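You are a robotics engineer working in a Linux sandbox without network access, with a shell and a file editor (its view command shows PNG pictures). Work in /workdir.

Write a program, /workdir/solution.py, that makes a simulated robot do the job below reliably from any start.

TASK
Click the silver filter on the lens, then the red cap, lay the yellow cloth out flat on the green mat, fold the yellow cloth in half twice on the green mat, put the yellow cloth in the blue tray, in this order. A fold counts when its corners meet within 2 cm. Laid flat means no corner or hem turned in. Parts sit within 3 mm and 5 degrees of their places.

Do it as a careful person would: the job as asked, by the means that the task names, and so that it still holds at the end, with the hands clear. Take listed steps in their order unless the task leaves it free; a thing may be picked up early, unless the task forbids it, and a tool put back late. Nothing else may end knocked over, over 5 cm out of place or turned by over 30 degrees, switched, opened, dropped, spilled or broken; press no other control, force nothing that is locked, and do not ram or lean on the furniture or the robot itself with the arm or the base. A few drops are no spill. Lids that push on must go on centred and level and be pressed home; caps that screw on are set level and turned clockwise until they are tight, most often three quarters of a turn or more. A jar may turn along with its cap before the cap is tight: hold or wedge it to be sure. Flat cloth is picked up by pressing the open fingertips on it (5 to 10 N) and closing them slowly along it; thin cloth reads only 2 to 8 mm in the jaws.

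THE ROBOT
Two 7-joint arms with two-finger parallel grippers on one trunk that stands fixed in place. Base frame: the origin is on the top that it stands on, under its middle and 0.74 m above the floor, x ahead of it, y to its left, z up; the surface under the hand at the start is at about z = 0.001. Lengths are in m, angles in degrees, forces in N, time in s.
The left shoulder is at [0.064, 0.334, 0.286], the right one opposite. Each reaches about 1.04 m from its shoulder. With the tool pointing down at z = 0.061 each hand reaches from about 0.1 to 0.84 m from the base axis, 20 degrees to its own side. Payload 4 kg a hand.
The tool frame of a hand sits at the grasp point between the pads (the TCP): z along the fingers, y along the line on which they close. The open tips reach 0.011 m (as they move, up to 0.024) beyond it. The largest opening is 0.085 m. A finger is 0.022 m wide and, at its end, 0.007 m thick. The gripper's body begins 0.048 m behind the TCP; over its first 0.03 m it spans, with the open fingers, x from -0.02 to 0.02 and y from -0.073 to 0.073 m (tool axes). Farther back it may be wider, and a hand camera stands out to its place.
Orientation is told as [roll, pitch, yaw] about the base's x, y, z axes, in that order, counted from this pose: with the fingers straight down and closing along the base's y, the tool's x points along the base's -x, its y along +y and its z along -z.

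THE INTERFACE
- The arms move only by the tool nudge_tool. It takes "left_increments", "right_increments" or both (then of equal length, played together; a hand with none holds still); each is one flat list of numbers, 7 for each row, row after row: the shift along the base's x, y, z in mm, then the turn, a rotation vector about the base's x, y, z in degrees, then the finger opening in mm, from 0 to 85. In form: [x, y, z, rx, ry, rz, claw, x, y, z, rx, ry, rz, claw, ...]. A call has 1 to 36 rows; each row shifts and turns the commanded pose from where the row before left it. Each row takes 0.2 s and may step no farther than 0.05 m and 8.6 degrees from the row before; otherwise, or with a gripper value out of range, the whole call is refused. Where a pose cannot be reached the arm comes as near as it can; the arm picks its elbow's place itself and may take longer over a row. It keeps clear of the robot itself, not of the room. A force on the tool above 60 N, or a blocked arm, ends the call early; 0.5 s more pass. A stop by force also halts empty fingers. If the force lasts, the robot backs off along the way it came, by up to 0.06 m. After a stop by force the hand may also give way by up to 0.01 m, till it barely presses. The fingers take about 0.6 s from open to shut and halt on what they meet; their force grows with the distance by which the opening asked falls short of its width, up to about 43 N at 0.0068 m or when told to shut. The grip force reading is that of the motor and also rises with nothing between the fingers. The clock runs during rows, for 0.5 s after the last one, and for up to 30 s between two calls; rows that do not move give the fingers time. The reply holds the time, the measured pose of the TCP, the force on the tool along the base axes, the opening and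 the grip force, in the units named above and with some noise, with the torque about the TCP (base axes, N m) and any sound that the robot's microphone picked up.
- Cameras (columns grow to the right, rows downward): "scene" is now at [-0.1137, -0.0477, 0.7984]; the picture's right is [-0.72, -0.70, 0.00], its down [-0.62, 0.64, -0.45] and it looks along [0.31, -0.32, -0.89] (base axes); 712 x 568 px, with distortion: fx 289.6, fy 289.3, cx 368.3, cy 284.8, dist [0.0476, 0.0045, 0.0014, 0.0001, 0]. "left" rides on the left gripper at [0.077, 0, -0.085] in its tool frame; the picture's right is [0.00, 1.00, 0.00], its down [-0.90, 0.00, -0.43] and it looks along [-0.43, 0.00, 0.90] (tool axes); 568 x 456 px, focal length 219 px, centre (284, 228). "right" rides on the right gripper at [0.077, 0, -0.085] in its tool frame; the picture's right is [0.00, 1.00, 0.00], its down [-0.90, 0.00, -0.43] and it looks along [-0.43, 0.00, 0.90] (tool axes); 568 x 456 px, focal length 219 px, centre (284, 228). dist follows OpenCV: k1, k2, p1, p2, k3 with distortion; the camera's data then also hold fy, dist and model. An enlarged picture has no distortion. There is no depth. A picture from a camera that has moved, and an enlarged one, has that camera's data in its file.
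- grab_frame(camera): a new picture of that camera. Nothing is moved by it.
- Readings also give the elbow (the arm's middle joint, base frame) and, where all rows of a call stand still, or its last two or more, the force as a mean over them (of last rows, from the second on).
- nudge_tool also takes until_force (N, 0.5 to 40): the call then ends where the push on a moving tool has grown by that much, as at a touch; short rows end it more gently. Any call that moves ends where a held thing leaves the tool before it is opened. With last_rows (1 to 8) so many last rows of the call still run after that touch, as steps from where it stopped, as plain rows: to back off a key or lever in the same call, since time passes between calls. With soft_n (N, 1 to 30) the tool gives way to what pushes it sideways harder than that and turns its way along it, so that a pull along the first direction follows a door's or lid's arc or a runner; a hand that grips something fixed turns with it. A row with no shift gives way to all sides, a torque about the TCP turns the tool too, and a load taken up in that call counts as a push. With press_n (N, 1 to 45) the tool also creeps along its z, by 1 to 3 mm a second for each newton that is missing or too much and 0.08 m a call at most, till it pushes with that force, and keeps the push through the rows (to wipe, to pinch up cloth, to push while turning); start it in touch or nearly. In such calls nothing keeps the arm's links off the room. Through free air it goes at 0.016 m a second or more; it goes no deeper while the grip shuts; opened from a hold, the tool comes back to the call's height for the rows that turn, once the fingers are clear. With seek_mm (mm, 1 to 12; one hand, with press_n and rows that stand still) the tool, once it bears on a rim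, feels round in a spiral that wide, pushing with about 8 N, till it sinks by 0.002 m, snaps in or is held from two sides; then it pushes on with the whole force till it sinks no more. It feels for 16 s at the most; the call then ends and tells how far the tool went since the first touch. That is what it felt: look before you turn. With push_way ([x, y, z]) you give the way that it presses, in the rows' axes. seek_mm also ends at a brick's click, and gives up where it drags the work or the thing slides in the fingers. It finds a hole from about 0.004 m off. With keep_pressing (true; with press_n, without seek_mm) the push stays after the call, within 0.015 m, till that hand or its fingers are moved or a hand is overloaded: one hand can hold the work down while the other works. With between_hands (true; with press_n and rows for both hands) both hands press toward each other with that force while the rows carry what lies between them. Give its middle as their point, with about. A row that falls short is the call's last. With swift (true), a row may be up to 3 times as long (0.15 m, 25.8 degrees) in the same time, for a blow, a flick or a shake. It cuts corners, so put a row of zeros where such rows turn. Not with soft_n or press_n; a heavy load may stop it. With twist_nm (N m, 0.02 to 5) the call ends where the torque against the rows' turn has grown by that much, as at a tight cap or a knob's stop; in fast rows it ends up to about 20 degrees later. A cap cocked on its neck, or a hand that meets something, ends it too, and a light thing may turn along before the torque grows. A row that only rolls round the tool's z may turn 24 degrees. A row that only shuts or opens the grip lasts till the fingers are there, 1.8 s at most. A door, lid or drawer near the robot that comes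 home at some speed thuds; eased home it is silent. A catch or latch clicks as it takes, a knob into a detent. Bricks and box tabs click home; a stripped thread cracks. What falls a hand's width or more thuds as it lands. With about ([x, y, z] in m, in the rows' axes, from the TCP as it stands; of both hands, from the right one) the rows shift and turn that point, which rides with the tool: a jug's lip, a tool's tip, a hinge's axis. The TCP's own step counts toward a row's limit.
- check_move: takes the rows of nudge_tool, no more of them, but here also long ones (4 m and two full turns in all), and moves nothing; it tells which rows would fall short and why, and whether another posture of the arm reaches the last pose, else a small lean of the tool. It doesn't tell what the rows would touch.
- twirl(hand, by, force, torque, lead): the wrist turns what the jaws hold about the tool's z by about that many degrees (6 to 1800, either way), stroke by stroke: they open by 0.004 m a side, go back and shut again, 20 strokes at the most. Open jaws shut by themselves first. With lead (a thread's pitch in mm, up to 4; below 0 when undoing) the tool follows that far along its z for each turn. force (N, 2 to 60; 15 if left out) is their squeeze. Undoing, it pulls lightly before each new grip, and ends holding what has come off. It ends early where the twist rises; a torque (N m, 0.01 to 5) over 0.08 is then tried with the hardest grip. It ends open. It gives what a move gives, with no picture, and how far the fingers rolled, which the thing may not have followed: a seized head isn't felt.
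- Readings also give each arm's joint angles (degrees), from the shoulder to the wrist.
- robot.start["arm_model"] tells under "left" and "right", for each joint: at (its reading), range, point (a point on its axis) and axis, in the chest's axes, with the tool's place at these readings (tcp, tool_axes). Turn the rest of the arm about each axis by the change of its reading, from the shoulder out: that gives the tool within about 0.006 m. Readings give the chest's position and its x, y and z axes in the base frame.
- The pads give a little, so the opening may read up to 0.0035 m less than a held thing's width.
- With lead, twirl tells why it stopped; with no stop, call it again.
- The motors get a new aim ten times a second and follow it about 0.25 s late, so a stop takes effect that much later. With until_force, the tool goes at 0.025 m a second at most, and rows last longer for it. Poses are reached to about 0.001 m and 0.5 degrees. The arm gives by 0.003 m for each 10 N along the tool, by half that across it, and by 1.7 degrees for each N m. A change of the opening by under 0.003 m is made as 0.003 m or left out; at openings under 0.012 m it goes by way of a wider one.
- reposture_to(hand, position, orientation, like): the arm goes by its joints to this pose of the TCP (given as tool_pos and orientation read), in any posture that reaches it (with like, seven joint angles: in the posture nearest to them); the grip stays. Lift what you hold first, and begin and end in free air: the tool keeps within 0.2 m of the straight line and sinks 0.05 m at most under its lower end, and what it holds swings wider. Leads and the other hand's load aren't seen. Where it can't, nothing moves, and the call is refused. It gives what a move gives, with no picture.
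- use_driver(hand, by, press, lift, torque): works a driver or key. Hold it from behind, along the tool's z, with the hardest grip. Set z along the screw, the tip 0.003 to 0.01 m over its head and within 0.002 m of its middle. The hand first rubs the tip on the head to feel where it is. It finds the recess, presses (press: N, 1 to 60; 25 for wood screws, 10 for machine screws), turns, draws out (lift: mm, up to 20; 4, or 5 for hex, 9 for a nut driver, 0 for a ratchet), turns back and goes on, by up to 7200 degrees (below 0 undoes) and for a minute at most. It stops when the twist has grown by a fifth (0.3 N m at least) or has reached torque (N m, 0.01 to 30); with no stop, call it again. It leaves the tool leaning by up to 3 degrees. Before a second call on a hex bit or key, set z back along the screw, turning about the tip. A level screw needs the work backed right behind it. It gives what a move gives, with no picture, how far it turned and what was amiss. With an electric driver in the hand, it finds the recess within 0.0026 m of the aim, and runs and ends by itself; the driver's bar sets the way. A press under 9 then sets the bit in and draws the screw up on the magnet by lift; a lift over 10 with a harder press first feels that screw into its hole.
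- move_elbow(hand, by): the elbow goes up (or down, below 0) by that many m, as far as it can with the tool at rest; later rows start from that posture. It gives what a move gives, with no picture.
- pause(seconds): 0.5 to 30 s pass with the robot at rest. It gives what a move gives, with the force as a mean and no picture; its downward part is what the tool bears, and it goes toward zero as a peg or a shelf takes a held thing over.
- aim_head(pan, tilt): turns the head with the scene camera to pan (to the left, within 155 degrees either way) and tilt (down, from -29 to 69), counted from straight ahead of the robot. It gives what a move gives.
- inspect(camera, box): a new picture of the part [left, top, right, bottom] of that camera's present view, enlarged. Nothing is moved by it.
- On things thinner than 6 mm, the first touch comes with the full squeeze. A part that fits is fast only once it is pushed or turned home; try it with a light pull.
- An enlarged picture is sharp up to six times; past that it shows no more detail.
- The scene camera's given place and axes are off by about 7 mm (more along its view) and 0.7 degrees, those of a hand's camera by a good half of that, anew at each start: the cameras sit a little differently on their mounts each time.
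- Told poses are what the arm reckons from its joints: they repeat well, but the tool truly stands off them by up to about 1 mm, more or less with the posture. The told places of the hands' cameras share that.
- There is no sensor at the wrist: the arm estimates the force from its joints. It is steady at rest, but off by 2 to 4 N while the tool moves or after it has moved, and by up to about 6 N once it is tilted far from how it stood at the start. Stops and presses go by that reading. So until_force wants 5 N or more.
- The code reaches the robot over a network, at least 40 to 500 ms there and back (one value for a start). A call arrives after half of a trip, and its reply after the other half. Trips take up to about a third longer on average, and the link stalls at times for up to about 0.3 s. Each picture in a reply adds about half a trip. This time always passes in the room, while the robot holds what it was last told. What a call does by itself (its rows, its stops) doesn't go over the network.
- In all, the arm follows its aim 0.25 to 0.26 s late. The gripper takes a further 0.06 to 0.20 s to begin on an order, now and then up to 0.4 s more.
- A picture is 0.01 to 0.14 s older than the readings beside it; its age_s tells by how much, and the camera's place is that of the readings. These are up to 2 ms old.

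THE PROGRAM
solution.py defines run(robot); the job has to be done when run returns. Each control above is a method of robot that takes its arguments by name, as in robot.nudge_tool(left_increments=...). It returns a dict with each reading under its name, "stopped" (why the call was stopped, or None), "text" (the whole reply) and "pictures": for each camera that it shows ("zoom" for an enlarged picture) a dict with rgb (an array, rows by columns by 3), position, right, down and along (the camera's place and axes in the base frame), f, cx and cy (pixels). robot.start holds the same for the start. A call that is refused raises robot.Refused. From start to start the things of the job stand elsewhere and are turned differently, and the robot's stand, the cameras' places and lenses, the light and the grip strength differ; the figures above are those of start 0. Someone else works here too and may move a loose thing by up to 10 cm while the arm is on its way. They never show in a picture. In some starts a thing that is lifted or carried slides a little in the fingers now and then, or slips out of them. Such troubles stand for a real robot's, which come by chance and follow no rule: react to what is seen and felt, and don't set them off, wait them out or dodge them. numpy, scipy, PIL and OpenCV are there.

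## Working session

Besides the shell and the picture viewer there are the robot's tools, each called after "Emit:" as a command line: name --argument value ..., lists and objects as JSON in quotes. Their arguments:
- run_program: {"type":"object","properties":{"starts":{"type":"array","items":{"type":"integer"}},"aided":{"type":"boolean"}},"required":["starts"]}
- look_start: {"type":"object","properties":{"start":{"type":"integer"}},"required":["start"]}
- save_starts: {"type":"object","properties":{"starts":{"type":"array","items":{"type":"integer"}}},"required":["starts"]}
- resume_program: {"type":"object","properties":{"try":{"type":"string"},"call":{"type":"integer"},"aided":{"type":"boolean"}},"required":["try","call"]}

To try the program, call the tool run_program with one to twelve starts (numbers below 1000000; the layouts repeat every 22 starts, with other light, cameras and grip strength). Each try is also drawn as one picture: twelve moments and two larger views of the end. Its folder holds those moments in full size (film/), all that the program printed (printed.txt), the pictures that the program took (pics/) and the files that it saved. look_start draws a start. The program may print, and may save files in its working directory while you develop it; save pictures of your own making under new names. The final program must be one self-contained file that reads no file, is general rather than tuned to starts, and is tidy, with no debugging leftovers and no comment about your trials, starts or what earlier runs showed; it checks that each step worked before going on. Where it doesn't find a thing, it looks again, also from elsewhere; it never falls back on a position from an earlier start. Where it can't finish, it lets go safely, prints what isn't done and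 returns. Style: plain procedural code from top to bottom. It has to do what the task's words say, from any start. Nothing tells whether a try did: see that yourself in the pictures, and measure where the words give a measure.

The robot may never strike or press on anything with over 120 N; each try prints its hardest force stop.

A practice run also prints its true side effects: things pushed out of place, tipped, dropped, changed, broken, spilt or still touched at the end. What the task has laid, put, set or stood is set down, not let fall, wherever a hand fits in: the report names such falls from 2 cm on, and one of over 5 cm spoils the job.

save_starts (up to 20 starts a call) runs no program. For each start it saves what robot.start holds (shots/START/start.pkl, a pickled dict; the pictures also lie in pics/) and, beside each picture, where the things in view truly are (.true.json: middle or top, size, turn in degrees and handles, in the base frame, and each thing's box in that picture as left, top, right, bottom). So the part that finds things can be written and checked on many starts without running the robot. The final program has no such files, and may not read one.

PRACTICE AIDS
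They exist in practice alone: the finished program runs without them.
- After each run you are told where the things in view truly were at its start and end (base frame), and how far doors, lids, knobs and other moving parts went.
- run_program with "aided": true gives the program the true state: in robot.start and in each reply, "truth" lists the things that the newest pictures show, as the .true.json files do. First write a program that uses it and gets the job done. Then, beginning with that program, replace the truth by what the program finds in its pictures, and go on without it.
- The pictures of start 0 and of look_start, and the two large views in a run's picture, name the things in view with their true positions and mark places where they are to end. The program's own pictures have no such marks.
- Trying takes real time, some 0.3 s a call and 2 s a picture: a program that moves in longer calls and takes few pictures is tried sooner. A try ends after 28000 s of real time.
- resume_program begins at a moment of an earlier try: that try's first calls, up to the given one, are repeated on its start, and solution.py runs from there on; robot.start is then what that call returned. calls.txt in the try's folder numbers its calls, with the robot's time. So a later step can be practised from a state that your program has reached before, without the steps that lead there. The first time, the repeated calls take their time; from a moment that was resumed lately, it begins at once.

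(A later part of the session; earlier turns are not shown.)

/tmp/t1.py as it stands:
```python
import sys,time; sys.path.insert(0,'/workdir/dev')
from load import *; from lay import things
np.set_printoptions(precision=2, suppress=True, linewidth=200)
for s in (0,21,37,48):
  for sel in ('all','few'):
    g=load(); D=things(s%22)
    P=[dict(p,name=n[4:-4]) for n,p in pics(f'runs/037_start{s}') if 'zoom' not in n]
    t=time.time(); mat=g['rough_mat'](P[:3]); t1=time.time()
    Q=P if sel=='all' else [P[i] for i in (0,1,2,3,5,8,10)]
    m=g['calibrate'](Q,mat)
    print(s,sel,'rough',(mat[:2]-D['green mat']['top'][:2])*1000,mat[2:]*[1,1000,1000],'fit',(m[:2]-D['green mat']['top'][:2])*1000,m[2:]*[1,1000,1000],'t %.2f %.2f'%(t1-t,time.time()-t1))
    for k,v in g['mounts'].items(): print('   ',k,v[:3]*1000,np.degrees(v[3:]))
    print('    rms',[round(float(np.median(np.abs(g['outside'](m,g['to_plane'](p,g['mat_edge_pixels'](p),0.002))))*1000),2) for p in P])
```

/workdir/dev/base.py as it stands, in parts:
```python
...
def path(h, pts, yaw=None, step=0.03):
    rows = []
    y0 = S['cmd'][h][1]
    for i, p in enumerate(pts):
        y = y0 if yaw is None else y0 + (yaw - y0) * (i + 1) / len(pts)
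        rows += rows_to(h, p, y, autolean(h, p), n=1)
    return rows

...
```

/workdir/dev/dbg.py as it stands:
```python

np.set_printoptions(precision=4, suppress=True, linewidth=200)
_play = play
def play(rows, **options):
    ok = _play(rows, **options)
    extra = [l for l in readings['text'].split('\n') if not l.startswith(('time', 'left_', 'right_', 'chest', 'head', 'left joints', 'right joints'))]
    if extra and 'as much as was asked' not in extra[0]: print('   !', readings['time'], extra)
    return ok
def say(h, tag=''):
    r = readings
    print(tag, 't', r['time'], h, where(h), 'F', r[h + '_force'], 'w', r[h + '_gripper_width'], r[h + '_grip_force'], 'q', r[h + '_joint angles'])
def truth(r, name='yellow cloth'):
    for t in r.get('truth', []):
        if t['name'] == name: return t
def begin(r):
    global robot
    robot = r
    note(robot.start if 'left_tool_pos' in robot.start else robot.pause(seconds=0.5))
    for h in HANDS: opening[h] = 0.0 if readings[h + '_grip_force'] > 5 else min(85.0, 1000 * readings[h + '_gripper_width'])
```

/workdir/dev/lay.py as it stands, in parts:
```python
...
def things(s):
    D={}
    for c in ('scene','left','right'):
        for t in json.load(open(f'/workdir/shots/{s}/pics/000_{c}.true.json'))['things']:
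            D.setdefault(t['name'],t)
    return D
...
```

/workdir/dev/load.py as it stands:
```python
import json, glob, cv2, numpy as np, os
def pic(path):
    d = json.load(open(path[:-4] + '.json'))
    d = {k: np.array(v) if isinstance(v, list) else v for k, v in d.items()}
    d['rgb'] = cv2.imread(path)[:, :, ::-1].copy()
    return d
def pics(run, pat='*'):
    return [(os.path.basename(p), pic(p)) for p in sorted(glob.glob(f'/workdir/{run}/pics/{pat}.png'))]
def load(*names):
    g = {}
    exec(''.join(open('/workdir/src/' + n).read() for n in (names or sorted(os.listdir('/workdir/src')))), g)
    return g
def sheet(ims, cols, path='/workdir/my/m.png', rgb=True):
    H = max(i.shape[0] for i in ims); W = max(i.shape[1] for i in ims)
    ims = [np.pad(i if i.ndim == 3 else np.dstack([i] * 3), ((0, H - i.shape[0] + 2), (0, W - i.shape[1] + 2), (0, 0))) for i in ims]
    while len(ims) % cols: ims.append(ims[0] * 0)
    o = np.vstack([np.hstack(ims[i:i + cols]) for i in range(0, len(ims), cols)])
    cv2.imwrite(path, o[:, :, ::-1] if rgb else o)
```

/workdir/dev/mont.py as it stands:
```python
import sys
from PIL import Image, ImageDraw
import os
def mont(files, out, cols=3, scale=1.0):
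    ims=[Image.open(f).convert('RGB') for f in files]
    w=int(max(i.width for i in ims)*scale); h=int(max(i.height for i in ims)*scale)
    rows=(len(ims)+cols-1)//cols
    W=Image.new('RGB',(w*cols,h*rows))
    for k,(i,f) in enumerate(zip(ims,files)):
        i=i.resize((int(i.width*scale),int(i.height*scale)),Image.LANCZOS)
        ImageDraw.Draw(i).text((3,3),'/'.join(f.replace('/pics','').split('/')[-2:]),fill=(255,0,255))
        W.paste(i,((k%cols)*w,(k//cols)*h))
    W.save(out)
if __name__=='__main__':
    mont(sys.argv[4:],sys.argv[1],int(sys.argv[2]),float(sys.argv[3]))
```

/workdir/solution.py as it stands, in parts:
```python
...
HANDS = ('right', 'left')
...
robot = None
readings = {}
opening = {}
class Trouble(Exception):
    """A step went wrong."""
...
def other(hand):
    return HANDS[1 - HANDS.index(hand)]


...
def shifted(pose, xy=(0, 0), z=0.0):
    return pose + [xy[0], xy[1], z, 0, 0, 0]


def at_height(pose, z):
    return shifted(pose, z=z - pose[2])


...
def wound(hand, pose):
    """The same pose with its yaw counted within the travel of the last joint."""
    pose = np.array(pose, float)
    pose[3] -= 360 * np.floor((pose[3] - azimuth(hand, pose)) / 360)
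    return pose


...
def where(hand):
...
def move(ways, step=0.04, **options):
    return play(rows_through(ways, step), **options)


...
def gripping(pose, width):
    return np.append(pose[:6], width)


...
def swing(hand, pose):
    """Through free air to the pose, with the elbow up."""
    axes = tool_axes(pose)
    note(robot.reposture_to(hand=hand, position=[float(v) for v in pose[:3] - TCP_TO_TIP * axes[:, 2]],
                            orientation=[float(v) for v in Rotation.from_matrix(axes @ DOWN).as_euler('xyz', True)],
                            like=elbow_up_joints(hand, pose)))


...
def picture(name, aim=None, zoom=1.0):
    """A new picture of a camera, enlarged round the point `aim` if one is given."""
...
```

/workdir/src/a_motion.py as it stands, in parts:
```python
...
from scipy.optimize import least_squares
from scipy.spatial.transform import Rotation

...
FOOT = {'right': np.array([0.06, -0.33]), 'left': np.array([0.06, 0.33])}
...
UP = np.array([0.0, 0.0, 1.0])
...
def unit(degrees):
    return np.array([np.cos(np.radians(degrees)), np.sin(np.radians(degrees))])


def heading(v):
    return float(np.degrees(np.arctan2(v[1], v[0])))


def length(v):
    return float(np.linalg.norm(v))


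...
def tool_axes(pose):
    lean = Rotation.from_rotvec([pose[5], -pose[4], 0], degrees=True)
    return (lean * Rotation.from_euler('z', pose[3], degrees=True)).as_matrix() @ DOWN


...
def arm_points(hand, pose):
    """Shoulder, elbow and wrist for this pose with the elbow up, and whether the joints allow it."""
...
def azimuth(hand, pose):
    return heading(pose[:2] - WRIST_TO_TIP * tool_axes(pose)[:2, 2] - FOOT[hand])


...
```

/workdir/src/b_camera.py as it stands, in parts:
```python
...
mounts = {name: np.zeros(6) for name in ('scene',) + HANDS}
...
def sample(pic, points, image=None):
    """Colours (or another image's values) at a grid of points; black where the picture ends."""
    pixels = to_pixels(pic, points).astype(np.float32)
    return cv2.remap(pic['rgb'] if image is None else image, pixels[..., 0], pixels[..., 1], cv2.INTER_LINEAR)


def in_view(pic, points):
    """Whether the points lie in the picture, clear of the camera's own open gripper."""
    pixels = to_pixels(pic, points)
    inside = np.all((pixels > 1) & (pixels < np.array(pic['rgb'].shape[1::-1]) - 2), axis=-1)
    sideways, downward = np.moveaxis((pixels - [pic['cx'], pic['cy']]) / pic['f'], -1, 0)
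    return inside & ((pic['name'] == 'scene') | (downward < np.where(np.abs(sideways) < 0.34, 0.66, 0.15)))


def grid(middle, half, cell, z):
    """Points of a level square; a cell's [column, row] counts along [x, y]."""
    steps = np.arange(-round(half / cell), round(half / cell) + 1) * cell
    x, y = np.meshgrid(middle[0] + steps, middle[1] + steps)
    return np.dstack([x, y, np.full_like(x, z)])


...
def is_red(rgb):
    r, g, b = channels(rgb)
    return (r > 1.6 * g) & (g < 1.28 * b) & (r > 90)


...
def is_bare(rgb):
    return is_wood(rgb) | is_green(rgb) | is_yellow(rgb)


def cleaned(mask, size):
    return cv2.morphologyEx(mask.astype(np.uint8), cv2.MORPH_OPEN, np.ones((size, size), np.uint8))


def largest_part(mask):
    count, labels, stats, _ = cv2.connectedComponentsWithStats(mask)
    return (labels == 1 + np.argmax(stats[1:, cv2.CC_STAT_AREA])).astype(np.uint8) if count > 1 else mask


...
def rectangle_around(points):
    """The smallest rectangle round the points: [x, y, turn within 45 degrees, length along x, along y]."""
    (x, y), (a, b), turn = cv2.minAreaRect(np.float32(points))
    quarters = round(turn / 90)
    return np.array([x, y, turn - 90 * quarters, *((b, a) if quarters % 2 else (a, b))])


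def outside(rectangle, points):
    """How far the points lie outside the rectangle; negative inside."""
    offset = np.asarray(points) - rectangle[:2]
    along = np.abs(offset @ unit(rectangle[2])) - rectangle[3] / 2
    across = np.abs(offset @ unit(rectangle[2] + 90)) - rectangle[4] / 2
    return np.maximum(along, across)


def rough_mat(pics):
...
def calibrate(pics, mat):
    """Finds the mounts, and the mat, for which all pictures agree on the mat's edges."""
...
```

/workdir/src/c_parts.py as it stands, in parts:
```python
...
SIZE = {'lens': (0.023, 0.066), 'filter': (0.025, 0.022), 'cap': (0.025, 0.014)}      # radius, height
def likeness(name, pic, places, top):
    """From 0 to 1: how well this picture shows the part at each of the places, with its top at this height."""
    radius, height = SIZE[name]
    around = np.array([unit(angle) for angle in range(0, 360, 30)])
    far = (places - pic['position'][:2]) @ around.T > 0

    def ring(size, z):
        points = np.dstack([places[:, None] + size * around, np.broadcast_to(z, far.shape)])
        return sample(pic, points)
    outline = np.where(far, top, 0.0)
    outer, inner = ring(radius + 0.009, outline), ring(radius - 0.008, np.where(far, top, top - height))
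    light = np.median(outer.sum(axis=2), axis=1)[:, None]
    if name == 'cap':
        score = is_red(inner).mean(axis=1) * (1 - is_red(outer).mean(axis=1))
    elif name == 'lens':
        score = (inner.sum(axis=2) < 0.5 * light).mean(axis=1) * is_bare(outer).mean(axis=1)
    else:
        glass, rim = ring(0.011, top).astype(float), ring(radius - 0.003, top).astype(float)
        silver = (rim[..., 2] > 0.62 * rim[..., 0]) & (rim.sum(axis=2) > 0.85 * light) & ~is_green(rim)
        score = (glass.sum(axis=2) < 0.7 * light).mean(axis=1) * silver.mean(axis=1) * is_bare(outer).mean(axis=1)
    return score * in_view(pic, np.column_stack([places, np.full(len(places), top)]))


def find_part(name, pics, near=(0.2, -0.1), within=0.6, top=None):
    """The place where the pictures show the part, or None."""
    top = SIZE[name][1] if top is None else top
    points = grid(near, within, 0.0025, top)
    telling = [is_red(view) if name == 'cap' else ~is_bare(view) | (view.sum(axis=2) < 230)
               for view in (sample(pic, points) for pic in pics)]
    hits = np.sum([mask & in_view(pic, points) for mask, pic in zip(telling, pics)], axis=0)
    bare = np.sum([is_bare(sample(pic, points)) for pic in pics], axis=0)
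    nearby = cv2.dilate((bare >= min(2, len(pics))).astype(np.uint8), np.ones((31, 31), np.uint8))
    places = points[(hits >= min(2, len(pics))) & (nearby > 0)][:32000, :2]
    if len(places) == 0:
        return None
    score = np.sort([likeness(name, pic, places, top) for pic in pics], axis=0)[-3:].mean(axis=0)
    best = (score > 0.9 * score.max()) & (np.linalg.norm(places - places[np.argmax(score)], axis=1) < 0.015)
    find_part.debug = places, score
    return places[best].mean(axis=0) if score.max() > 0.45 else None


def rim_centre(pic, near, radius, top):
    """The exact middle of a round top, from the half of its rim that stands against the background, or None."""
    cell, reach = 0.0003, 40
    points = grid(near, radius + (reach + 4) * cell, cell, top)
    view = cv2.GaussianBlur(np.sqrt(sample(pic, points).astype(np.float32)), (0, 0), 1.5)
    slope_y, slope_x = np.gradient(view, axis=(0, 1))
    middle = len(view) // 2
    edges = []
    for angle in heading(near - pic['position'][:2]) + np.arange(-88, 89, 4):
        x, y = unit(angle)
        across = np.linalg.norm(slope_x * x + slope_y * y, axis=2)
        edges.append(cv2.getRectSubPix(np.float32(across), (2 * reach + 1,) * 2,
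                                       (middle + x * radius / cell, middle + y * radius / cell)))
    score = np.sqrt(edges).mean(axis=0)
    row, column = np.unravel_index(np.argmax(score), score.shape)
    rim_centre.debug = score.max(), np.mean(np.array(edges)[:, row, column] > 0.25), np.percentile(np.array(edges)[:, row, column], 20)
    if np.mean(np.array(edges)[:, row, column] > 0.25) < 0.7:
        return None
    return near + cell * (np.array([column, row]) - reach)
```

```bash
cd /workdir && python3 - <<'EOF'
p='src/c_parts.py'
s=open(p).read()
a=s.index('    points = grid(near, within, 0.0025, top)'); b=s.index('    if len(places) == 0:')
s=s[:a]+'''    points = grid(near, within, 0.0025, top)
    blobs = 0
    for pic in pics:
        view = sample(pic, points)
        odd = np.float32(is_red(view) if name == 'cap' else ~is_bare(view) | (view.sum(axis=2) < 260))
        blobs += (cv2.blur(odd, (11, 11)) > 0.6) & (cv2.blur(odd, (41, 41)) < 0.65) & in_view(pic, points)
    places = points[blobs >= min(2, len(pics))][:32000, :2]
'''+s[b:]
s=s.replace('''        score = (inner.sum(axis=2) < 0.5 * light).mean(axis=1) * is_bare(outer).mean(axis=1)
''','''        glass = ring(0.011, top).astype(float)
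        tint = np.minimum(0.5 + (glass[..., 2] > 1.1 * glass[..., 0]).mean(axis=1), 1)
        score = (inner.sum(axis=2) < 0.5 * light).mean(axis=1) * tint * is_bare(outer).mean(axis=1)
''')
open(p,'w').write(s)
EOF
time python3 dev/t1.py
cat > dev/t2.py <<'EOF'
import sys, time; sys.path.insert(0,'/workdir/dev')
from load import *; from lay import things
g=load(); globals().update(g)
np.set_printoptions(precision=4, suppress=True)
P=[dict(p,name=n[4:-4]) for n,p in pics('runs/037_start0') if 'zoom' not in n]
mat=calibrate(P,rough_mat(P[:3])); T=things(0); print(mounts)
for f,tn,top in (('011','zoom lens',0.066),('016','silver filter',0.022)):
    q=dict(pic(f'/workdir/runs/038_start0/pics/{f}_zoom.png'),name='right'); c=np.array(T[tn]['centre'][:2])
    for R in np.arange(0.0215,0.0265,0.0005):
        r=rim_centre(q,c+0.003,R,top); print(tn,'%.4f'%R,None if r is None else (r-c)*1000,np.array(rim_centre.debug))
EOF
python3 dev/t2.py
```

```text
0 lens [-0.7727 -0.7273] 16786 1.00 other 0.40 0.7/0.2 0.9/0.2 1.0/0.2 1.0/0.2 1.0/0.2 0.8/0.2 1.0/0.2 1.0/0.2 1.0/0.2 1.0/0.2 1.0/0.2
0 filter [-0.5 -0.5] 18102 1.00 other 0.30 1.0/0.4 0.8/0.2 1.0/0.2 1.0/0.1 0.2/0.2 1.0/0.1 1.0/0.2 1.0/0.3 0.5/0.3 1.0/0.3 0.8/0.3
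0 cap [-0.6429 -1.7857] 201 1.00 other 0.00 1.0/0.0 1.0/0.0 1.0/0.0 1.0/0.0 1.0/0.0 1.0/0.0 1.0/0.0 1.0/0.0 1.0/0.0 1.0/0.0 1.0/0.0
21 lens [0.25 2.75] 17990 0.94 other 0.33 0.0/0.2 0.6/0.2 1.0/0.2 0.5/0.2 0.0/0.2 0.8/0.2 0.8/0.2 1.0/0.2 1.0/0.2 1.0/0.2 1.0/0.2
21 filter [0.25 2.25] 18462 0.92 other 0.24 0.8/0.1 0.8/0.1 0.8/0.1 0.0/0.0 1.0/0.0 0.0/0.1 0.8/0.4 0.8/0.1 0.8/0.1 0.0/0.0 0.0/0.0
21 cap [1.125  0.3333] 199 0.97 other 0.00 1.0/0.0 1.0/0.0 0.8/0.0 0.8/0.0 0.8/0.0 0.8/0.0 1.0/0.0 1.0/0.0 1.0/0.0 1.0/0.0 1.0/0.0
37 lens [ 0.6471 -1.3235] 16985 1.00 other 0.42 0.6/0.2 0.0/0.4 1.0/0.2 0.0/0.3 0.0/0.4 0.0/0.4 0.8/0.2 1.0/0.2 1.0/0.2 1.0/0.3 1.0/0.2
37 filter [ 0.25 -1.  ] 17264 1.00 other 0.37 1.0/0.4 1.0/0.4 1.0/0.1 0.0/0.1 0.0/0.1 0.0/0.0 0.9/0.3 1.0/0.2 0.0/0.0 0.0/0.0 1.0/0.2
37 cap [ 0.5625 -0.375 ] 204 1.00 other 0.00 1.0/0.0 1.0/0.0 1.0/0.0 1.0/0.0 1.0/0.0 1.0/0.0 1.0/0.1 1.0/0.0 0.0/0.0 0.0/0.0 1.0/0.0
48 lens [-0.0476  1.3095] 14864 0.97 other 0.39 1.0/0.4 1.0/0.4 0.9/0.0 0.0/0.0 0.0/0.0 1.0/0.2 1.0/0.2 1.0/0.0 1.0/0.2 0.0/0.1 0.0/0.1
48 filter [-0.7778  0.1667] 15931 1.00 other 0.50 0.8/0.3 0.8/0.3 1.0/0.3 1.0/0.0 1.0/0.2 1.0/0.0 1.0/0.3 1.0/0.4 1.0/0.3 0.6/0.2 1.0/0.3
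48 cap [-1.      0.0682] 214 1.00 other 0.00 1.0/0.0 1.0/0.0 1.0/0.0 1.0/0.0 1.0/0.0 1.0/0.0 1.0/0.0 1.0/0.0 1.0/0.0 1.0/0.0 1.0/0.0
{'scene': array([ 0.0038,  0.0048, -0.0112,  0.0016,  0.0054, -0.0023]), 'right': array([ 0.0002,  0.0008,  0.0014,  0.0052, -0.0046,  0.0073]), 'left': array([ 0.0025, -0.0035, -0.0066,  0.0062, -0.0019, -0.0021])}
zoom lens 0.0215 [ 1.2 -1.2] [1.1395 1.     0.9496]
zoom lens 0.0220 [ 1.5 -1.5] [1.0578 1.     0.8988]
zoom lens 0.0225 [ 2.1 -1.8] [0.9    0.8889 0.4611]
zoom lens 0.0230 [ 1.8 -2.7] [0.7877 0.7111 0.0836]
zoom lens 0.0235 None [0.7444 0.6444 0.0805]
zoom lens 0.0240 None [0.7147 0.6444 0.0696]
zoom lens 0.0245 None [0.6911 0.6    0.0327]
zoom lens 0.0250 None [0.6761 0.5778 0.0367]
zoom lens 0.0255 None [0.6622 0.5556 0.0462]
zoom lens 0.0260 None [0.6438 0.4667 0.0458]
zoom lens 0.0265 None [0.6286 0.4889 0.0439]
silver filter 0.0215 [3.6 0. ] [1.209  0.8667 0.2901]
silver filter 0.0220 [ 4.2 -0.6] [1.1919 0.8667 0.3249]
silver filter 0.0225 [0.  0.3] [1.2438 1.     1.2387]
silver filter 0.0230 [0.6 0. ] [1.3626 1.     1.4958]
silver filter 0.0235 [ 1.2 -0.6] [1.3762 1.     1.5887]
silver filter 0.0240 [ 1.5 -0.9] [1.2518 1.     1.3495]
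silver filter 0.0245 [ 1.8 -1.5] [1.0847 0.9333 0.639 ]
silver filter 0.0250 [ 6.  -4.5] [0.9827 0.7333 0.1999]
silver filter 0.0255 [ 6.3 -5.1] [0.9338 0.7111 0.1572]
silver filter 0.0260 None [0.9024 0.6667 0.0973]
silver filter 0.0265 None [0.8531 0.6444 0.0825]
real	0m35.338s
user	0m35.027s
sys	0m3.581s
```

```bash
cd /workdir && python3 - <<'EOF'
p='src/c_parts.py'
s=open(p).read()
s=s.replace("    find_part.debug = places, score\n","").replace("score.max() > 0.45","score.max() > 0.55")
a=s.index('def rim_centre')
s=s[:a]+'''def rim_centre(name, pic, near, top):
    """The exact middle of a part's top, from the half of its rim that stands against the background, or None."""
    cell, reach = 0.0003, 33
    radii = np.arange(SIZE[name][0] - 0.0033, SIZE[name][0] + 0.001, cell)
    points = grid(near, radii[-1] + (reach + 4) * cell, cell, top)
    view = cv2.GaussianBlur(np.sqrt(sample(pic, points).astype(np.float32)), (0, 0), 1.5)
    slope_y, slope_x = np.gradient(view, axis=(0, 1))
    edges = []
    for angle in heading(near - pic['position'][:2]) + np.arange(-88, 89, 4):
        across = np.linalg.norm(slope_x * unit(angle)[0] + slope_y * unit(angle)[1], axis=2).astype(np.float32)
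        edges.append([cv2.getRectSubPix(across, (2 * reach + 1,) * 2, len(view) // 2 + unit(angle) * radius / cell)
                      for radius in radii])
    score = np.sqrt(edges).mean(axis=0)
    size, row, column = np.unravel_index(np.argmax(score), score.shape)
    rim_centre.debug = radii[size], score.max(), np.mean(np.array(edges)[:, size, row, column] > 0.2)
    if np.mean(np.array(edges)[:, size, row, column] > 0.2) < 0.85:
        return None
    return near + cell * (np.array([column, row]) - reach)


# ---------------------------------------------------------------- keeping clear

HAND_BALLS = np.array([      # x, y, z from the fingertips in the tool's axes, and radius
    [0, 0.04, -0.018, 0.012], [0, -0.04, -0.018, 0.012], [0, 0.046, -0.048, 0.014], [0, -0.046, -0.048, 0.014],
    [0, 0.052, -0.09, 0.02], [0, -0.052, -0.09, 0.02], [0, 0, -0.105, 0.036], [0, 0, -0.15, 0.042],
    [0, 0, -0.2, 0.046], [0, 0, -0.26, 0.046], [0, 0, -0.33, 0.048],
    [0.078, 0, -0.125, 0.028], [0.045, 0, -0.2, 0.045], [-0.034, 0, -0.128, 0.028]])


def column(bottom, top, radius):
    around = radius * np.array([[*unit(angle), 0] for angle in range(0, 360, 15)])
    return np.vstack([middle + around for middle in np.linspace(bottom, top, int(length(np.subtract(top, bottom)) / 0.01) + 1)])


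def robot_surfaces():
    """Points on the camera mast and on the arms' feet."""
    plate = np.mgrid[-0.11:0.075:20j, -0.026:0.026:6j, 0.087:0.107:3j].reshape(3, -1).T
    feet = [column([*foot, 0], [*foot, 0.33], 0.048) for foot in FOOT.values()]
    return np.vstack([column([0, 0, 0], [0, 0, 0.045], 0.052), column([0, 0, 0.05], [0, 0, 0.08], 0.04), plate,
                      column([0, 0, 0.11], [-0.1, 0, 0.75], 0.022), *feet])


def clutter(pics):
    """Points that may be filled by things on the bench: no picture sees the bare bench through them."""
    ground = grid((0.25, 0), 1.0, 0.01, 0)
    bench = rectangle_around(ground[largest_part(cleaned(
        np.any([is_bare(sample(pic, ground)) for pic in pics if pic['name'] != 'scene'], axis=0), 3)) > 0][:, :2])
    filled, found = outside(bench, ground[..., :2]) < -0.02, []
    for z in np.arange(0.015, 0.14, 0.02):
        points = ground + z * UP
        filled &= ~np.any([is_bare(sample(pic, points)) & in_view(pic, points) for pic in pics], axis=0)
        found.append(points[filled])
    return np.vstack(found)


def crowding(hand, poses, obstacles):
    """A cost for how near the hand and forearm come to the obstacles in these poses; infinite out of reach."""
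    balls = []
    for pose in poses:
        _, elbow, wrist, possible = arm_points(hand, pose)
        if not possible or not 8 < pose[3] - azimuth(hand, pose) < 352:
            return np.inf
        balls.append(np.column_stack([pose[:3] + HAND_BALLS[:, :3] @ tool_axes(pose).T, HAND_BALLS[:, 3]]))
        balls.append(np.linspace([*wrist, 0.046], [*elbow, 0.05], 6))
    balls = np.vstack(balls)
    gaps = obstacles.query(balls[:, :3], distance_upper_bound=0.1)[0] - balls[:, 3]
    return float(np.sum(np.maximum(1 - gaps / 0.03, 0) ** 3))
'''
open(p,'w').write(s)
p='src/a_motion.py'
s=open(p).read()
s=s.replace("from scipy.spatial.transform","from scipy.spatial import cKDTree\nfrom scipy.spatial.transform")
open(p,'w').write(s)
EOF
cat > dev/t2.py <<'EOF'
import sys, time; sys.path.insert(0,'/workdir/dev')
from load import *; from lay import things
g=load(); globals().update(g)
np.set_printoptions(precision=4, suppress=True)
ims=[]
for s in (0,21,37,48):
    P=[dict(p,name=n[4:-4]) for n,p in pics(f'runs/037_start{s}') if 'zoom' not in n]
    for m in mounts: mounts[m]=np.zeros(6)
    mat=calibrate(P,rough_mat(P[:3]))
    if s==0:
      T=things(0)
      for f,n,tn,top in (('011','lens','zoom lens',0.066),('016','filter','silver filter',0.022)):
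        q=dict(pic(f'/workdir/runs/038_start0/pics/{f}_zoom.png'),name='right'); c=np.array(T[tn]['centre'][:2])
        r=rim_centre(n,q,c+0.003,top); print(tn,None if r is None else (r-c)*1000,np.array(rim_centre.debug))
    C=clutter(P); im=np.zeros((201,201),np.uint8)
    for x,y,z in C: im[int(round((y+1)*100)),int(round((x+0.75)*100))]+=35
    ims.append(cv2.resize(im[:,50:160],None,fx=3,fy=3,interpolation=0))
sheet(ims,4)
EOF
python3 dev/t2.py
```

```text
zoom lens [ 1.2 -1.2] [0.0215 1.1395 1.    ]
silver filter [ 0.9 -0.3] [0.0232 1.393  1.    ]
```

View /workdir/my/m.png

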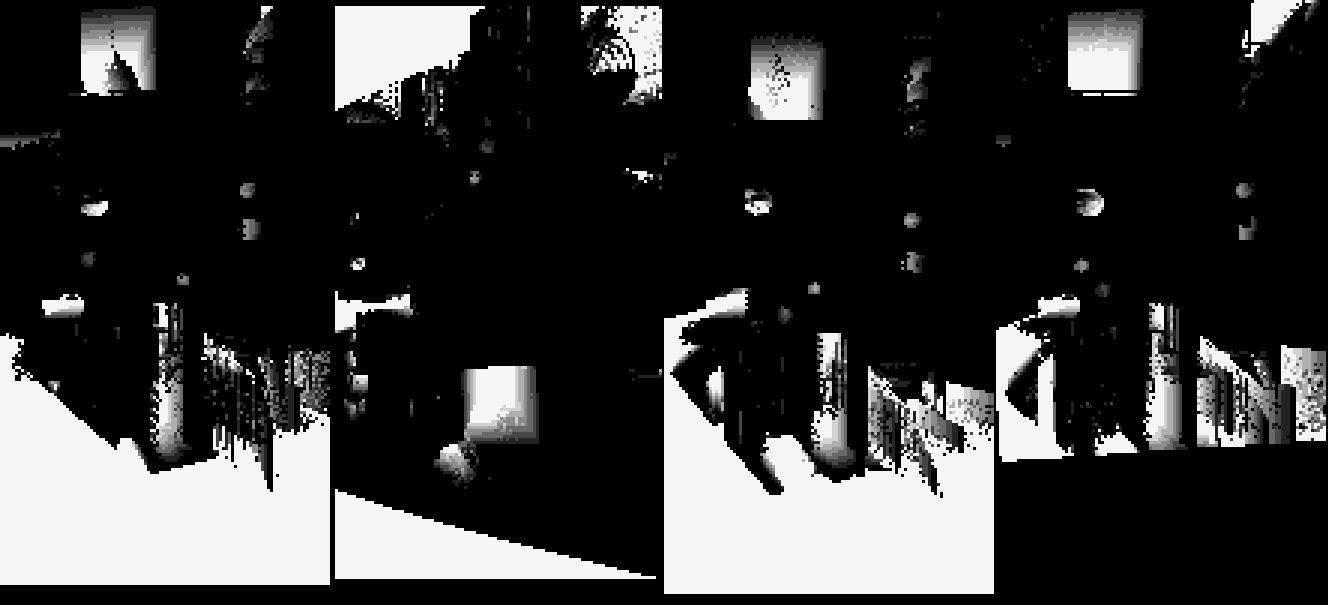

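```bash
cd /workdir && python3 - <<'EOF'
p='src/c_parts.py'
s=open(p).read()
a=s.index("    ground = grid((0.25, 0), 1.0, 0.01, 0)"); b=s.index("    for z in np.arange(0.015, 0.14, 0.02):")
s=s[:a]+'''    ground = grid((0.25, 0), 1.0, 0.01, 0)
    filled, found = ground[..., 0] > 0.02, []
'''+s[b:]
s+='''

# ---------------------------------------------------------------- looking round

bench = {}      # what the pictures have shown: mat, clutter, and the places of the parts
PARKED = {'right': np.array([0.36, -0.45, 0.3, 180, 0, 0]), 'left': np.array([0.33, 0.28, 0.33, 90, 0, 0])}


def set_opening(hand, width):
    move({hand: [gripping(where(hand), width)]})


def rise(hand, z=0.18):
    """Straight up, if the hand is lower than z."""
    pose = where(hand)
    if pose[2] < z - 0.005:
        move({hand: [at_height(pose, z)]})


def park(hand):
    rise(hand)
    if length(where(hand)[:3] - PARKED[hand][:3]) > 0.02:
        swing(hand, PARKED[hand])


def overhead(hand, place, yaw, z=0.3):
    """A picture of the open hand's camera, looking almost straight down on this place."""
    rise(hand)
    if opening[hand] < 85:
        set_opening(hand, 85)
    swing(hand, wound(hand, [*place, z, yaw, *(-20 * unit(yaw))]))
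    return picture(hand)


def survey():
    """Looks over the whole bench with all three cameras."""
    park('left')
    pics = [overhead('right', (0.3, y), yaw) for y, yaw in ((-0.1, 90), (-0.42, 90), (-0.42, 270), (-0.12, 270))]
    park('right')
    pics.append(picture('scene'))
    pics += [overhead('left', (0.3, y), yaw, 0.27) for y, yaw in ((-0.13, 90), (0.0, 250))]
    park('left')
    mat = rough_mat(pics)
    if mat is None:
        raise Trouble('the green mat is not in view')
    bench['mat'] = calibrate(pics, mat)
    bench['clutter'] = clutter(pics)
    return pics


# ---------------------------------------------------------------- clicking the parts on

STACK_TOP = {'lens': 0.066, 'filter': 0.078, 'cap': 0.087}      # height of the lens with the parts on it
BELOW = {'filter': 'lens', 'cap': 'filter'}
JAWS = 68


def backed_off(pose, back, aside=0.0):
    """The pose drawn back along the fingers and, by `aside`, away from the camera's side."""
    axes = tool_axes(pose)
    return pose - [*(back * axes[:, 2] + aside * axes[:, 0]), 0, 0, 0]


def placed(pose, place):
    return np.array([*place, *pose[2:]])


def plan_carry(part, lens, seat):
    """The hand, and its poses at the part and on the lens, that keep best clear; both lean alike, so the part stays level."""
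    def obstacles(place):
        points = bench['clutter']
        return cKDTree(np.vstack([robot_surfaces(), points[np.linalg.norm(points[:, :2] - place, axis=1) > 0.04]]))

    def options(hand, place, z, lean, aside, tree):
        z += 0.011 * abs(np.sin(np.radians(lean)))
        poses = [wound(hand, [*place, z, yaw, *(lean * unit(yaw))]) for yaw in range(0, 360, 15)]
        costs = [crowding(hand, [pose, backed_off(pose, 0.08, aside), at_height(pose, 0.18)], tree) for pose in poses]
        return [(cost, pose) for cost, pose in zip(costs, poses) if np.isfinite(cost)]

    at_part, at_lens = obstacles(part), obstacles(lens)
    plans = []
    for hand in HANDS:
        for lean in range(-20, 21, 4):
            puts = options(hand, lens, seat, lean, 0.03, at_lens)
            for pick_cost, pick in options(hand, part, 0.001, lean, 0.0, at_part):
                for put_cost, put in puts:
                    twist = abs(put[3] - azimuth(hand, put) - pick[3] + azimuth(hand, pick))
                    cost = pick_cost + put_cost + (lean / 20) ** 2 + (twist / 150) ** 2 + 0.15 * (hand == 'left')
                    plans.append((cost, hand, pick, put))
    plans = sorted(plans, key=lambda plan: plan[0])[:60]
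    on_the_way = [cost + crowding(hand, np.linspace(at_height(pick, 0.14), at_height(put, 0.14), 6)[1:-1], at_lens)
                  for cost, hand, pick, put in plans]
    if not np.isfinite(min(on_the_way, default=np.inf)):
        raise Trouble('the part is out of reach')
    plan_carry.debug = min(on_the_way)
    return plans[np.argmin(on_the_way)][1:]


def press_down(hand, force, rows):
    """Presses straight down for a while; tells whether something snapped in."""
    play({hand: [[0, 0, 0, 0, 0, 0, opening[hand]]] * rows}, press_n=force, push_way=[0, 0, -1])
    return 'snap' in readings['text']


def holds_part(hand):
    return 0.042 < readings[hand + '_gripper_width'] < 0.056
'''
open(p,'w').write(s)
EOF
cat > dev/q1.py <<'EOF'
def run(r):
    begin(r)
    pics = survey()
    T = {}
    def upd(rep):
        for t in rep.get('truth', []): T[t['name']] = t
    upd(robot.start); upd(robot.grab_frame(camera='scene'))
    TN = {'lens': 'zoom lens', 'filter': 'silver filter', 'cap': 'red cap'}
    def tr(n): return np.array(T[TN[n]]['centre']) if TN[n] in T else np.full(3, np.nan)
    P = {n: find_part(n, pics) for n in SIZE}
    print('t', readings['time'], {n: ((P[n] - tr(n)[:2]) * 1000).round(1).tolist() for n in P})
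    for n in ('filter', 'cap'):
        below = BELOW[n]
        hand, pick, put = plan_carry(P[n], P['lens'], STACK_TOP[n] - SIZE[n][1] + 0.001)
        print(n, hand, pick, put, '%.2f' % plan_carry.debug)
        park(other(hand)); rise(hand)
        swing(hand, at_height(pick, 0.18))
        move({hand: [gripping(backed_off(pick, 0.08), JAWS)]})
        c = rim_centre(n, picture(hand, [*P[n], SIZE[n][1]], 3), P[n], SIZE[n][1]); upd(robot.grab_frame(camera=hand))
        print('  rim', (c - tr(n)[:2]) * 1000, np.array(rim_centre.debug))
        pick = placed(pick, c)
        move({hand: [shifted(pick, z=0.03)]}); move({hand: [pick]}, step=0.005, until_force=12)
        set_opening(hand, 0); say(hand, '  grip')
        move({hand: [at_height(pick, 0.14), at_height(backed_off(put, 0.08, 0.03), 0.14), backed_off(put, 0.08, 0.03)]}, step=0.03)
        c = rim_centre(below, picture(hand, [*P['lens'], STACK_TOP[below]], 3), P['lens'], STACK_TOP[below]); upd(robot.grab_frame(camera=hand))
        print('  rim', (c - tr(below)[:2]) * 1000, np.array(rim_centre.debug))
        put = placed(put, c)
        move({hand: [shifted(put, z=0.035), shifted(put, z=0.014)]}, step=0.02); upd(robot.grab_frame(camera=hand))
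        print('  over', (tr(n) - tr(below)) * 1000, T[TN[n]]['tilt'])
        ok = press_down(hand, 20, 10); say(hand, '  pressed %s' % ok)
        set_opening(hand, JAWS)
        move({hand: [backed_off(put, 0.08)]})
        c = rim_centre(n, picture(hand, [*P['lens'], STACK_TOP[n]], 3), c, STACK_TOP[n]); upd(robot.grab_frame(camera=hand))
        print('  after', (tr(n) - tr(below)) * 1000, T[TN[n]]['tilt'], None if c is None else (c - put[:2]) * 1000, np.array(rim_centre.debug))
        rise(hand)
EOF
cat > dev/mk.sh <<'EOF'
#!/bin/bash
# mk.sh [experiment] : builds solution.py
cd /workdir
if [ -z "$1" ]; then cat src/*.py > solution.py; else cat src/*.py dev/dbg.py dev/$1.py > solution.py; fi
python3 -m py_compile solution.py
EOF
chmod +x dev/mk.sh; dev/mk.sh q1
```

```text
(no output)
```

Emit:
run_program --starts '[0,10,21]' --aided true

```text
start 0: the program ran to its end; ended at 132 s after 54 calls; force stops 0; side effects: none; picture: runs/039_start0/film.png
truly, at the start (base frame, m): zoom lens middle [0.356, -0.072, 0.033], turned 12.0 degrees; silver filter middle [0.258, -0.094, 0.011], turned -125.0 degrees; red cap middle [0.036, -0.14, 0.008], turned 4.0 degrees; yellow cloth middle [0.236, -0.431, 0.012], its own corners [[0.076, -0.447, 0.014], [0.157, -0.63, 0.003], [0.346, -0.377, 0.003], [0.374, -0.277, 0.01]], 43% lying open; green mat top [0.228, -0.43, 0.002], turned 90.0 degrees; lens tray top [0.14, -0.83, 0.004], turned -93.0 degrees; dust blower middle [0.568, -0.37, 0.063], turned 90.0 degrees; white stock carton middle [0.558, -0.6, 0.038], turned -84.0 degrees; dusting brush middle [0.548, -0.481, 0.004], turned -65.0 degrees; white stock carton middle [0.57, -0.678, 0.038], turned -93.0 degrees; white stock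 carton middle [0.563, -0.24, 0.03], turned -86.0 degrees; white stock carton middle [0.558, -0.756, 0.038], turned -88.0 degrees
truly, at the end (base frame, m): zoom lens middle [0.356, -0.072, 0.033], turned 12.0 degrees; silver filter middle [0.356, -0.072, 0.067], turned -139.0 degrees; red cap middle [0.352, -0.077, 0.081], turned 52.0 degrees; yellow cloth middle [0.236, -0.431, 0.012], its own corners [[0.076, -0.447, 0.014], [0.157, -0.63, 0.003], [0.346, -0.377, 0.003], [0.374, -0.277, 0.01]], 43% lying open; green mat top [0.228, -0.43, 0.002], turned 90.0 degrees; lens tray top [0.14, -0.83, 0.004], turned -93.0 degrees; white stock carton middle [0.563, -0.24, 0.03], turned -86.0 degrees; blue patch plug middle [0.138, 0.095, 0.008], turned -25.0 degrees; dust blower middle [0.568, -0.37, 0.063], turned 90.0 degrees; green patch plug middle [0.103, 0.12, 0.008], turned -25.0 degrees; dusting brush middle [0.548, -0.481, 0.004], turned -65.0 degrees; yellow patch plug middle [0.068, 0.075, 0.008], turned -25.0 degrees; white stock carton middle [0.558, -0.6, 0.038], turned -84.0 degrees; white stock carton middle [0.57, -0.678, 0.038], turned -93.0 degrees; white patch plug middle [0.033, 0.13, 0.008], turned -25.0 degrees; red patch plug middle [-0.002, 0.085, 0.008], turned -25.0 degrees
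t 57.9 {'lens': [0.3, -1.4], 'filter': [-1.3, -1.8], 'cap': [-3.0, -1.3]}
filter right [ 0.2567 -0.0958  0.001  75.      0.      0.    ] [ 0.3563 -0.0734  0.057  60.      0.      0.    ] 0.00
  rim [-2.2333 -2.7333] [0.0217 1.2161 0.9556]
  grip t 81.5 right [ 0.2559 -0.0965  0.0006 74.9    -0.3862  0.1042] F [-3.2, -1.7, -0.1] w 0.05 42.6 q [49.1, 33.0, -0.4, 132.8, -0.4, 14.4, -154.2]
  rim [-0.2842 -1.7211] [0.0215 1.3222 1.    ]
  over [ 0.  1. 48.] 1
   ! 89.9 ['heard: snap']
  pressed True t 89.9 right [ 0.3558 -0.0738  0.0561 60.1998  0.1862  0.1239] F [-8.5, -7.1, 20.7] w 0.05 42.5 q [45.2, 30.3, 6.2, 115.4, -5.4, 34.4, -155.2]
  after [ 0.  0. 34.] 0 [-2.1 -0.3] [0.0217 1.1438 0.9111]
cap left [ 0.033  -0.1413  0.001   0.      0.      0.    ] [ 0.3563 -0.0734  0.074  45.      0.      0.    ] 0.15
  rim [-1.8   0.55] [0.0253 0.8216 1.    ]
  grip t 117.7 left [ 0.0347 -0.1396  0.0004  0.0003  0.2     0.2   ] F [-0.4, -0.8, -0.8] w 0.05 42.7 q [91.6, 43.7, -2.2, 101.1, 2.9, 35.5, 84.4]
  rim [-2.3842 -3.5211] [0.0217 1.2147 0.9111]
  over [-3. -3. 28.] 1
  pressed False t 127.5 left [ 0.3524 -0.0775  0.0709 45.0002  0.0707 -0.2121] F [-5.7, 4.5, 19.7] w 0.05 42.8 q [60.0, 39.1, 9.4, 92.7, -8.0, 48.7, 87.6]
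  after [-4. -5. 14.] 19 [-1.2  0.3] [0.0244 0.8638 1.    ]

start 10: the program crashed; ended at 77 s after 21 calls; force stops 0; side effects: none; picture: runs/039_start10/film.png
truly, at the start (base frame, m): zoom lens middle [0.255, -0.07, 0.033], turned -179.0 degrees; silver filter middle [0.011, -0.098, 0.012], turned 156.0 degrees; red cap middle [0.167, 0.002, 0.007], turned 136.0 degrees; yellow cloth middle [0.239, -0.358, 0.012], its own corners [[0.098, -0.435, 0.015], [0.244, -0.572, 0.003], [0.32, -0.267, 0.003], [0.307, -0.163, 0.01]], 43% lying open; green mat top [0.228, -0.38, 0.002], turned 90.0 degrees; lens tray top [0.137, -0.777, 0.004], turned -89.0 degrees; white stock carton middle [0.558, -0.55, 0.038], turned -84.0 degrees; dusting brush middle [0.549, -0.431, 0.004], turned -65.0 degrees; dust blower middle [0.568, -0.32, 0.063], turned 90.0 degrees; white stock carton middle [0.57, -0.628, 0.038], turned -93.0 degrees; white stock carton middle [0.558, -0.706, 0.038], turned -88.0 degrees; white stock carton middle [0.563, -0.19, 0.03], turned -86.0 degrees; white stock carton middle [0.57, -0.784, 0.038], turned -99.0 degrees
truly, at the end (base frame, m): zoom lens middle [0.255, -0.07, 0.033], turned -179.0 degrees; silver filter middle [0.011, -0.098, 0.012], turned 156.0 degrees; red cap middle [0.167, 0.002, 0.007], turned 136.0 degrees; yellow cloth middle [0.239, -0.358, 0.012], its own corners [[0.098, -0.435, 0.015], [0.244, -0.572, 0.003], [0.32, -0.267, 0.003], [0.307, -0.163, 0.01]], 43% lying open; green mat top [0.228, -0.38, 0.002], turned 90.0 degrees; lens tray top [0.137, -0.777, 0.004], turned -89.0 degrees; yellow patch plug middle [0.068, 0.125, 0.008], turned -25.0 degrees; red patch plug middle [-0.002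, 0.135, 0.008], turned -25.0 degrees; blue patch plug middle [0.138, 0.145, 0.008], turned -25.0 degrees; white patch plug middle [0.033, 0.18, 0.008], turned -25.0 degrees; green patch plug middle [0.103, 0.17, 0.008], turned -25.0 degrees; white stock carton middle [0.558, -0.55, 0.038], turned -84.0 degrees; dusting brush middle [0.549, -0.431, 0.004], turned -65.0 degrees; dust blower middle [0.568, -0.32, 0.063], turned 90.0 degrees; white stock carton middle [0.57, -0.628, 0.038], turned -93.0 degrees; white stock carton middle [0.558, -0.706, 0.038], turned -88.0 degrees
t 60.1 {'lens': [0.3, 1.0], 'filter': [1.5, 0.5], 'cap': [-0.8, 1.1]}
filter left [  0.0125  -0.0975   0.0018 120.      -2.       3.4641] [  0.2553  -0.069    0.0578 150.      -3.4641   2.    ] 0.21
Traceback (most recent call last):
  File "solution.py", line 631, in run
    print('  rim', (c - tr(n)[:2]) * 1000, np.array(rim_centre.debug))
                    ~~^~~~~~~~~~~
TypeError: unsupported operand type(s) for -: 'NoneType' and 'float'

start 21: the program crashed; ended at 98 s after 45 calls; force stops 0; side effects: lens cap is still touched; picture: runs/039_start21/film.png
truly, at the start (base frame, m): zoom lens middle [0.221, -0.414, 0.033], turned -91.0 degrees; silver filter middle [0.351, -0.466, 0.011], turned 24.0 degrees; red cap middle [0.262, -0.517, 0.007], turned 67.0 degrees; yellow cloth middle [0.142, -0.064, 0.012], its own corners [[0.24, 0.064, 0.015], [0.051, 0.131, 0.003], [0.105, -0.181, 0.003], [0.16, -0.269, 0.011]], 43% lying open; green mat top [0.172, -0.07, 0.002], turned -90.0 degrees; lens tray top [0.306, 0.344, 0.004], turned 88.0 degrees; red patch plug middle [0.402, -0.585, 0.008], turned 155.0 degrees; white patch plug middle [0.367, -0.63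, 0.008], turned 155.0 degrees; yellow patch plug middle [0.332, -0.575, 0.008], turned 155.0 degrees; green patch plug middle [0.297, -0.62, 0.008], turned 155.0 degrees; blue patch plug middle [0.262, -0.595, 0.008], turned 155.0 degrees
truly, at the end (base frame, m): zoom lens middle [0.221, -0.414, 0.033], turned -91.0 degrees; silver filter middle [0.22, -0.413, 0.068], turned 21.0 degrees; red cap middle [0.211, -0.405, 0.164], turned 82.0 degrees; yellow cloth middle [0.142, -0.064, 0.012], its own corners [[0.24, 0.064, 0.015], [0.051, 0.131, 0.003], [0.105, -0.181, 0.003], [0.16, -0.269, 0.011]], 43% lying open; green mat top [0.172, -0.07, 0.002], turned -90.0 degrees; lens tray top [0.306, 0.344, 0.004], turned 88.0 degrees; blue patch plug middle [0.262, -0.595, 0.008], turned 155.0 degrees; yellow patch plug middle [0.332, -0.575, 0.008], turned 155.0 degrees; blue tray middle [0.306, 0.344, 0.014], turned 88.0 degrees; white stock carton middle [-0.163, -0.26, 0.03], turned 94.0 degrees
t 59.6 {'lens': [2.1, 2.3], 'filter': [-0.3, 1.0], 'cap': [2.6, -0.9]}
filter right [  0.3507  -0.465    0.004  165.     -15.4548   4.1411] [  0.2231  -0.4117   0.06   165.     -15.4548   4.1411] 0.64
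  rim [ 4.5143 -0.2   ] [0.0217 0.8659 0.8667]
  grip t 72.6 right [  0.3557  -0.466    0.0039 164.9722 -15.2091   4.285 ] F [1.2, 1.3, 1.6] w 0.0495 33.9 q [-21.6, 40.5, 1.9, 112.6, 1.2, 42.5, 7.2]
  rim [1.525  0.1812] [0.0209 1.6592 1.    ]
  over [-3.  2. 48.] 0
  pressed False t 80.8 right [  0.2248  -0.4148   0.0603 165.0141 -15.481    4.0432] F [3.3, -0.4, 17.6] w 0.0493 32.6 q [-21.4, 22.6, 2.5, 136.2, 2.5, 37.0, 6.6]
  after [-1.  1. 35.] 0 [1.5 0.6] [0.0217 1.0034 0.8889]
cap right [  0.2646  -0.5179   0.0033 135.      -8.4853   8.4853] [  0.2231  -0.4117   0.0763 150.     -10.3923   6.    ] 0.36
  rim [ 1.3833 -0.3167] [0.0247 0.9024 1.    ]
  grip t 94.5 right [  0.2637  -0.5172   0.0037 135.0695  -8.0035   8.402 ] F [0.5, 0.4, 1.7] w 0.05 34.2 q [-43.0, 35.4, 0.8, 126.1, -1.9, 30.0, 0.4]
Traceback (most recent call last):
  File "solution.py", line 637, in run
    print('  rim', (c - tr(below)[:2]) * 1000, np.array(rim_centre.debug))
                    ~~^~~~~~~~~~~~~~~
TypeError: unsupported operand type(s) for -: 'NoneType' and 'float'
```

```bash
cd /workdir && python3 dev/mont.py my/m.png 5 0.55 $(ls runs/039_start0/pics/*zoom.png runs/039_start10/pics/*zoom.png runs/039_start21/pics/*zoom.png)
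```

```text
(no output)
```

View /workdir/my/m.png

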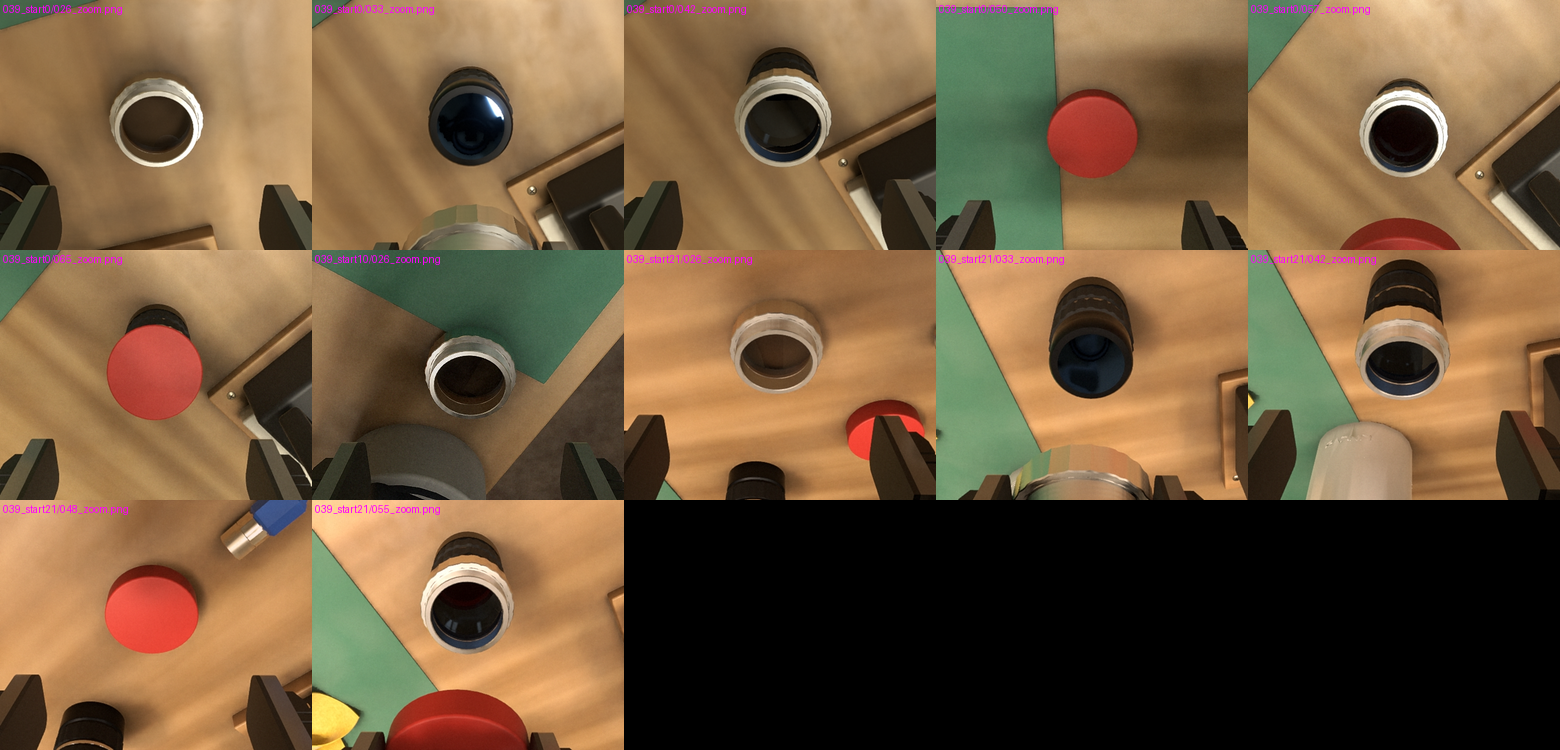

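```bash
cd /workdir && cat > dev/t3.py <<'EOF'
import sys, time; sys.path.insert(0,'/workdir/dev')
from load import *; from lay import things
g=load(); globals().update(g)
np.set_printoptions(precision=4, suppress=True)
def calib(run):
    P=[dict(p,name=n[4:-4]) for n,p in pics(run) if 'zoom' not in n][3:10]
    for m in mounts: mounts[m]=np.zeros(6)
    return calibrate(P,rough_mat(P))
CASES=[(0,'right',[('026','filter',0.022,(0.258,-0.094)),('033','lens',0.066,(0.356,-0.072)),('042','filter',0.078,(0.356,-0.072))]),
       (0,'left',[('050','cap',0.015,(0.036,-0.14)),('057','filter',0.078,(0.356,-0.072))]),
       (10,'left',[('026','filter',0.023,(0.011,-0.098))]),
       (21,'right',[('026','filter',0.022,(0.351,-0.466)),('033','lens',0.066,(0.221,-0.414)),('042','filter',0.079,(0.22,-0.413)),('048','cap',0.014,(0.262,-0.517)),('055','filter',0.079,(0.22,-0.413))])]
if __name__=='__main__':
  ims=[]
  for s,h,L in CASES:
    print(calib(f'runs/039_start{s}'),mounts[h])
    for f,n,top,c in L:
        q=dict(pic(f'/workdir/runs/039_start{s}/pics/{f}_zoom.png'),name=h)
        im=sample(q,grid(c,0.032,0.0002,top)).copy()
        for r in (0.018,0.021,0.025): 
            for a in range(0,360,10): cv2.circle(im,tuple(np.int32(160+unit(a)*r/0.0002+0.5)),1,(255,0,255),-1)
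        ims.append(im)
  sheet(ims,4)
EOF
python3 dev/t3.py
```

```text
[ 0.2286 -0.4317 -0.0507  0.5206  0.5407] [ 0.0004  0.0012  0.001   0.0068 -0.005   0.0073]
[ 0.2286 -0.4317 -0.0507  0.5206  0.5407] [ 0.0041 -0.0058 -0.0085  0.0026 -0.0052  0.0008]
[ 0.2291 -0.3783  0.3252  0.5174  0.5377] [ 0.0016 -0.0031 -0.0016  0.004  -0.005  -0.0079]
[ 0.1726 -0.07    0.0045  0.5176  0.5382] [ 0.0038  0.0046  0.0051 -0.0038 -0.0014 -0.003 ]
```

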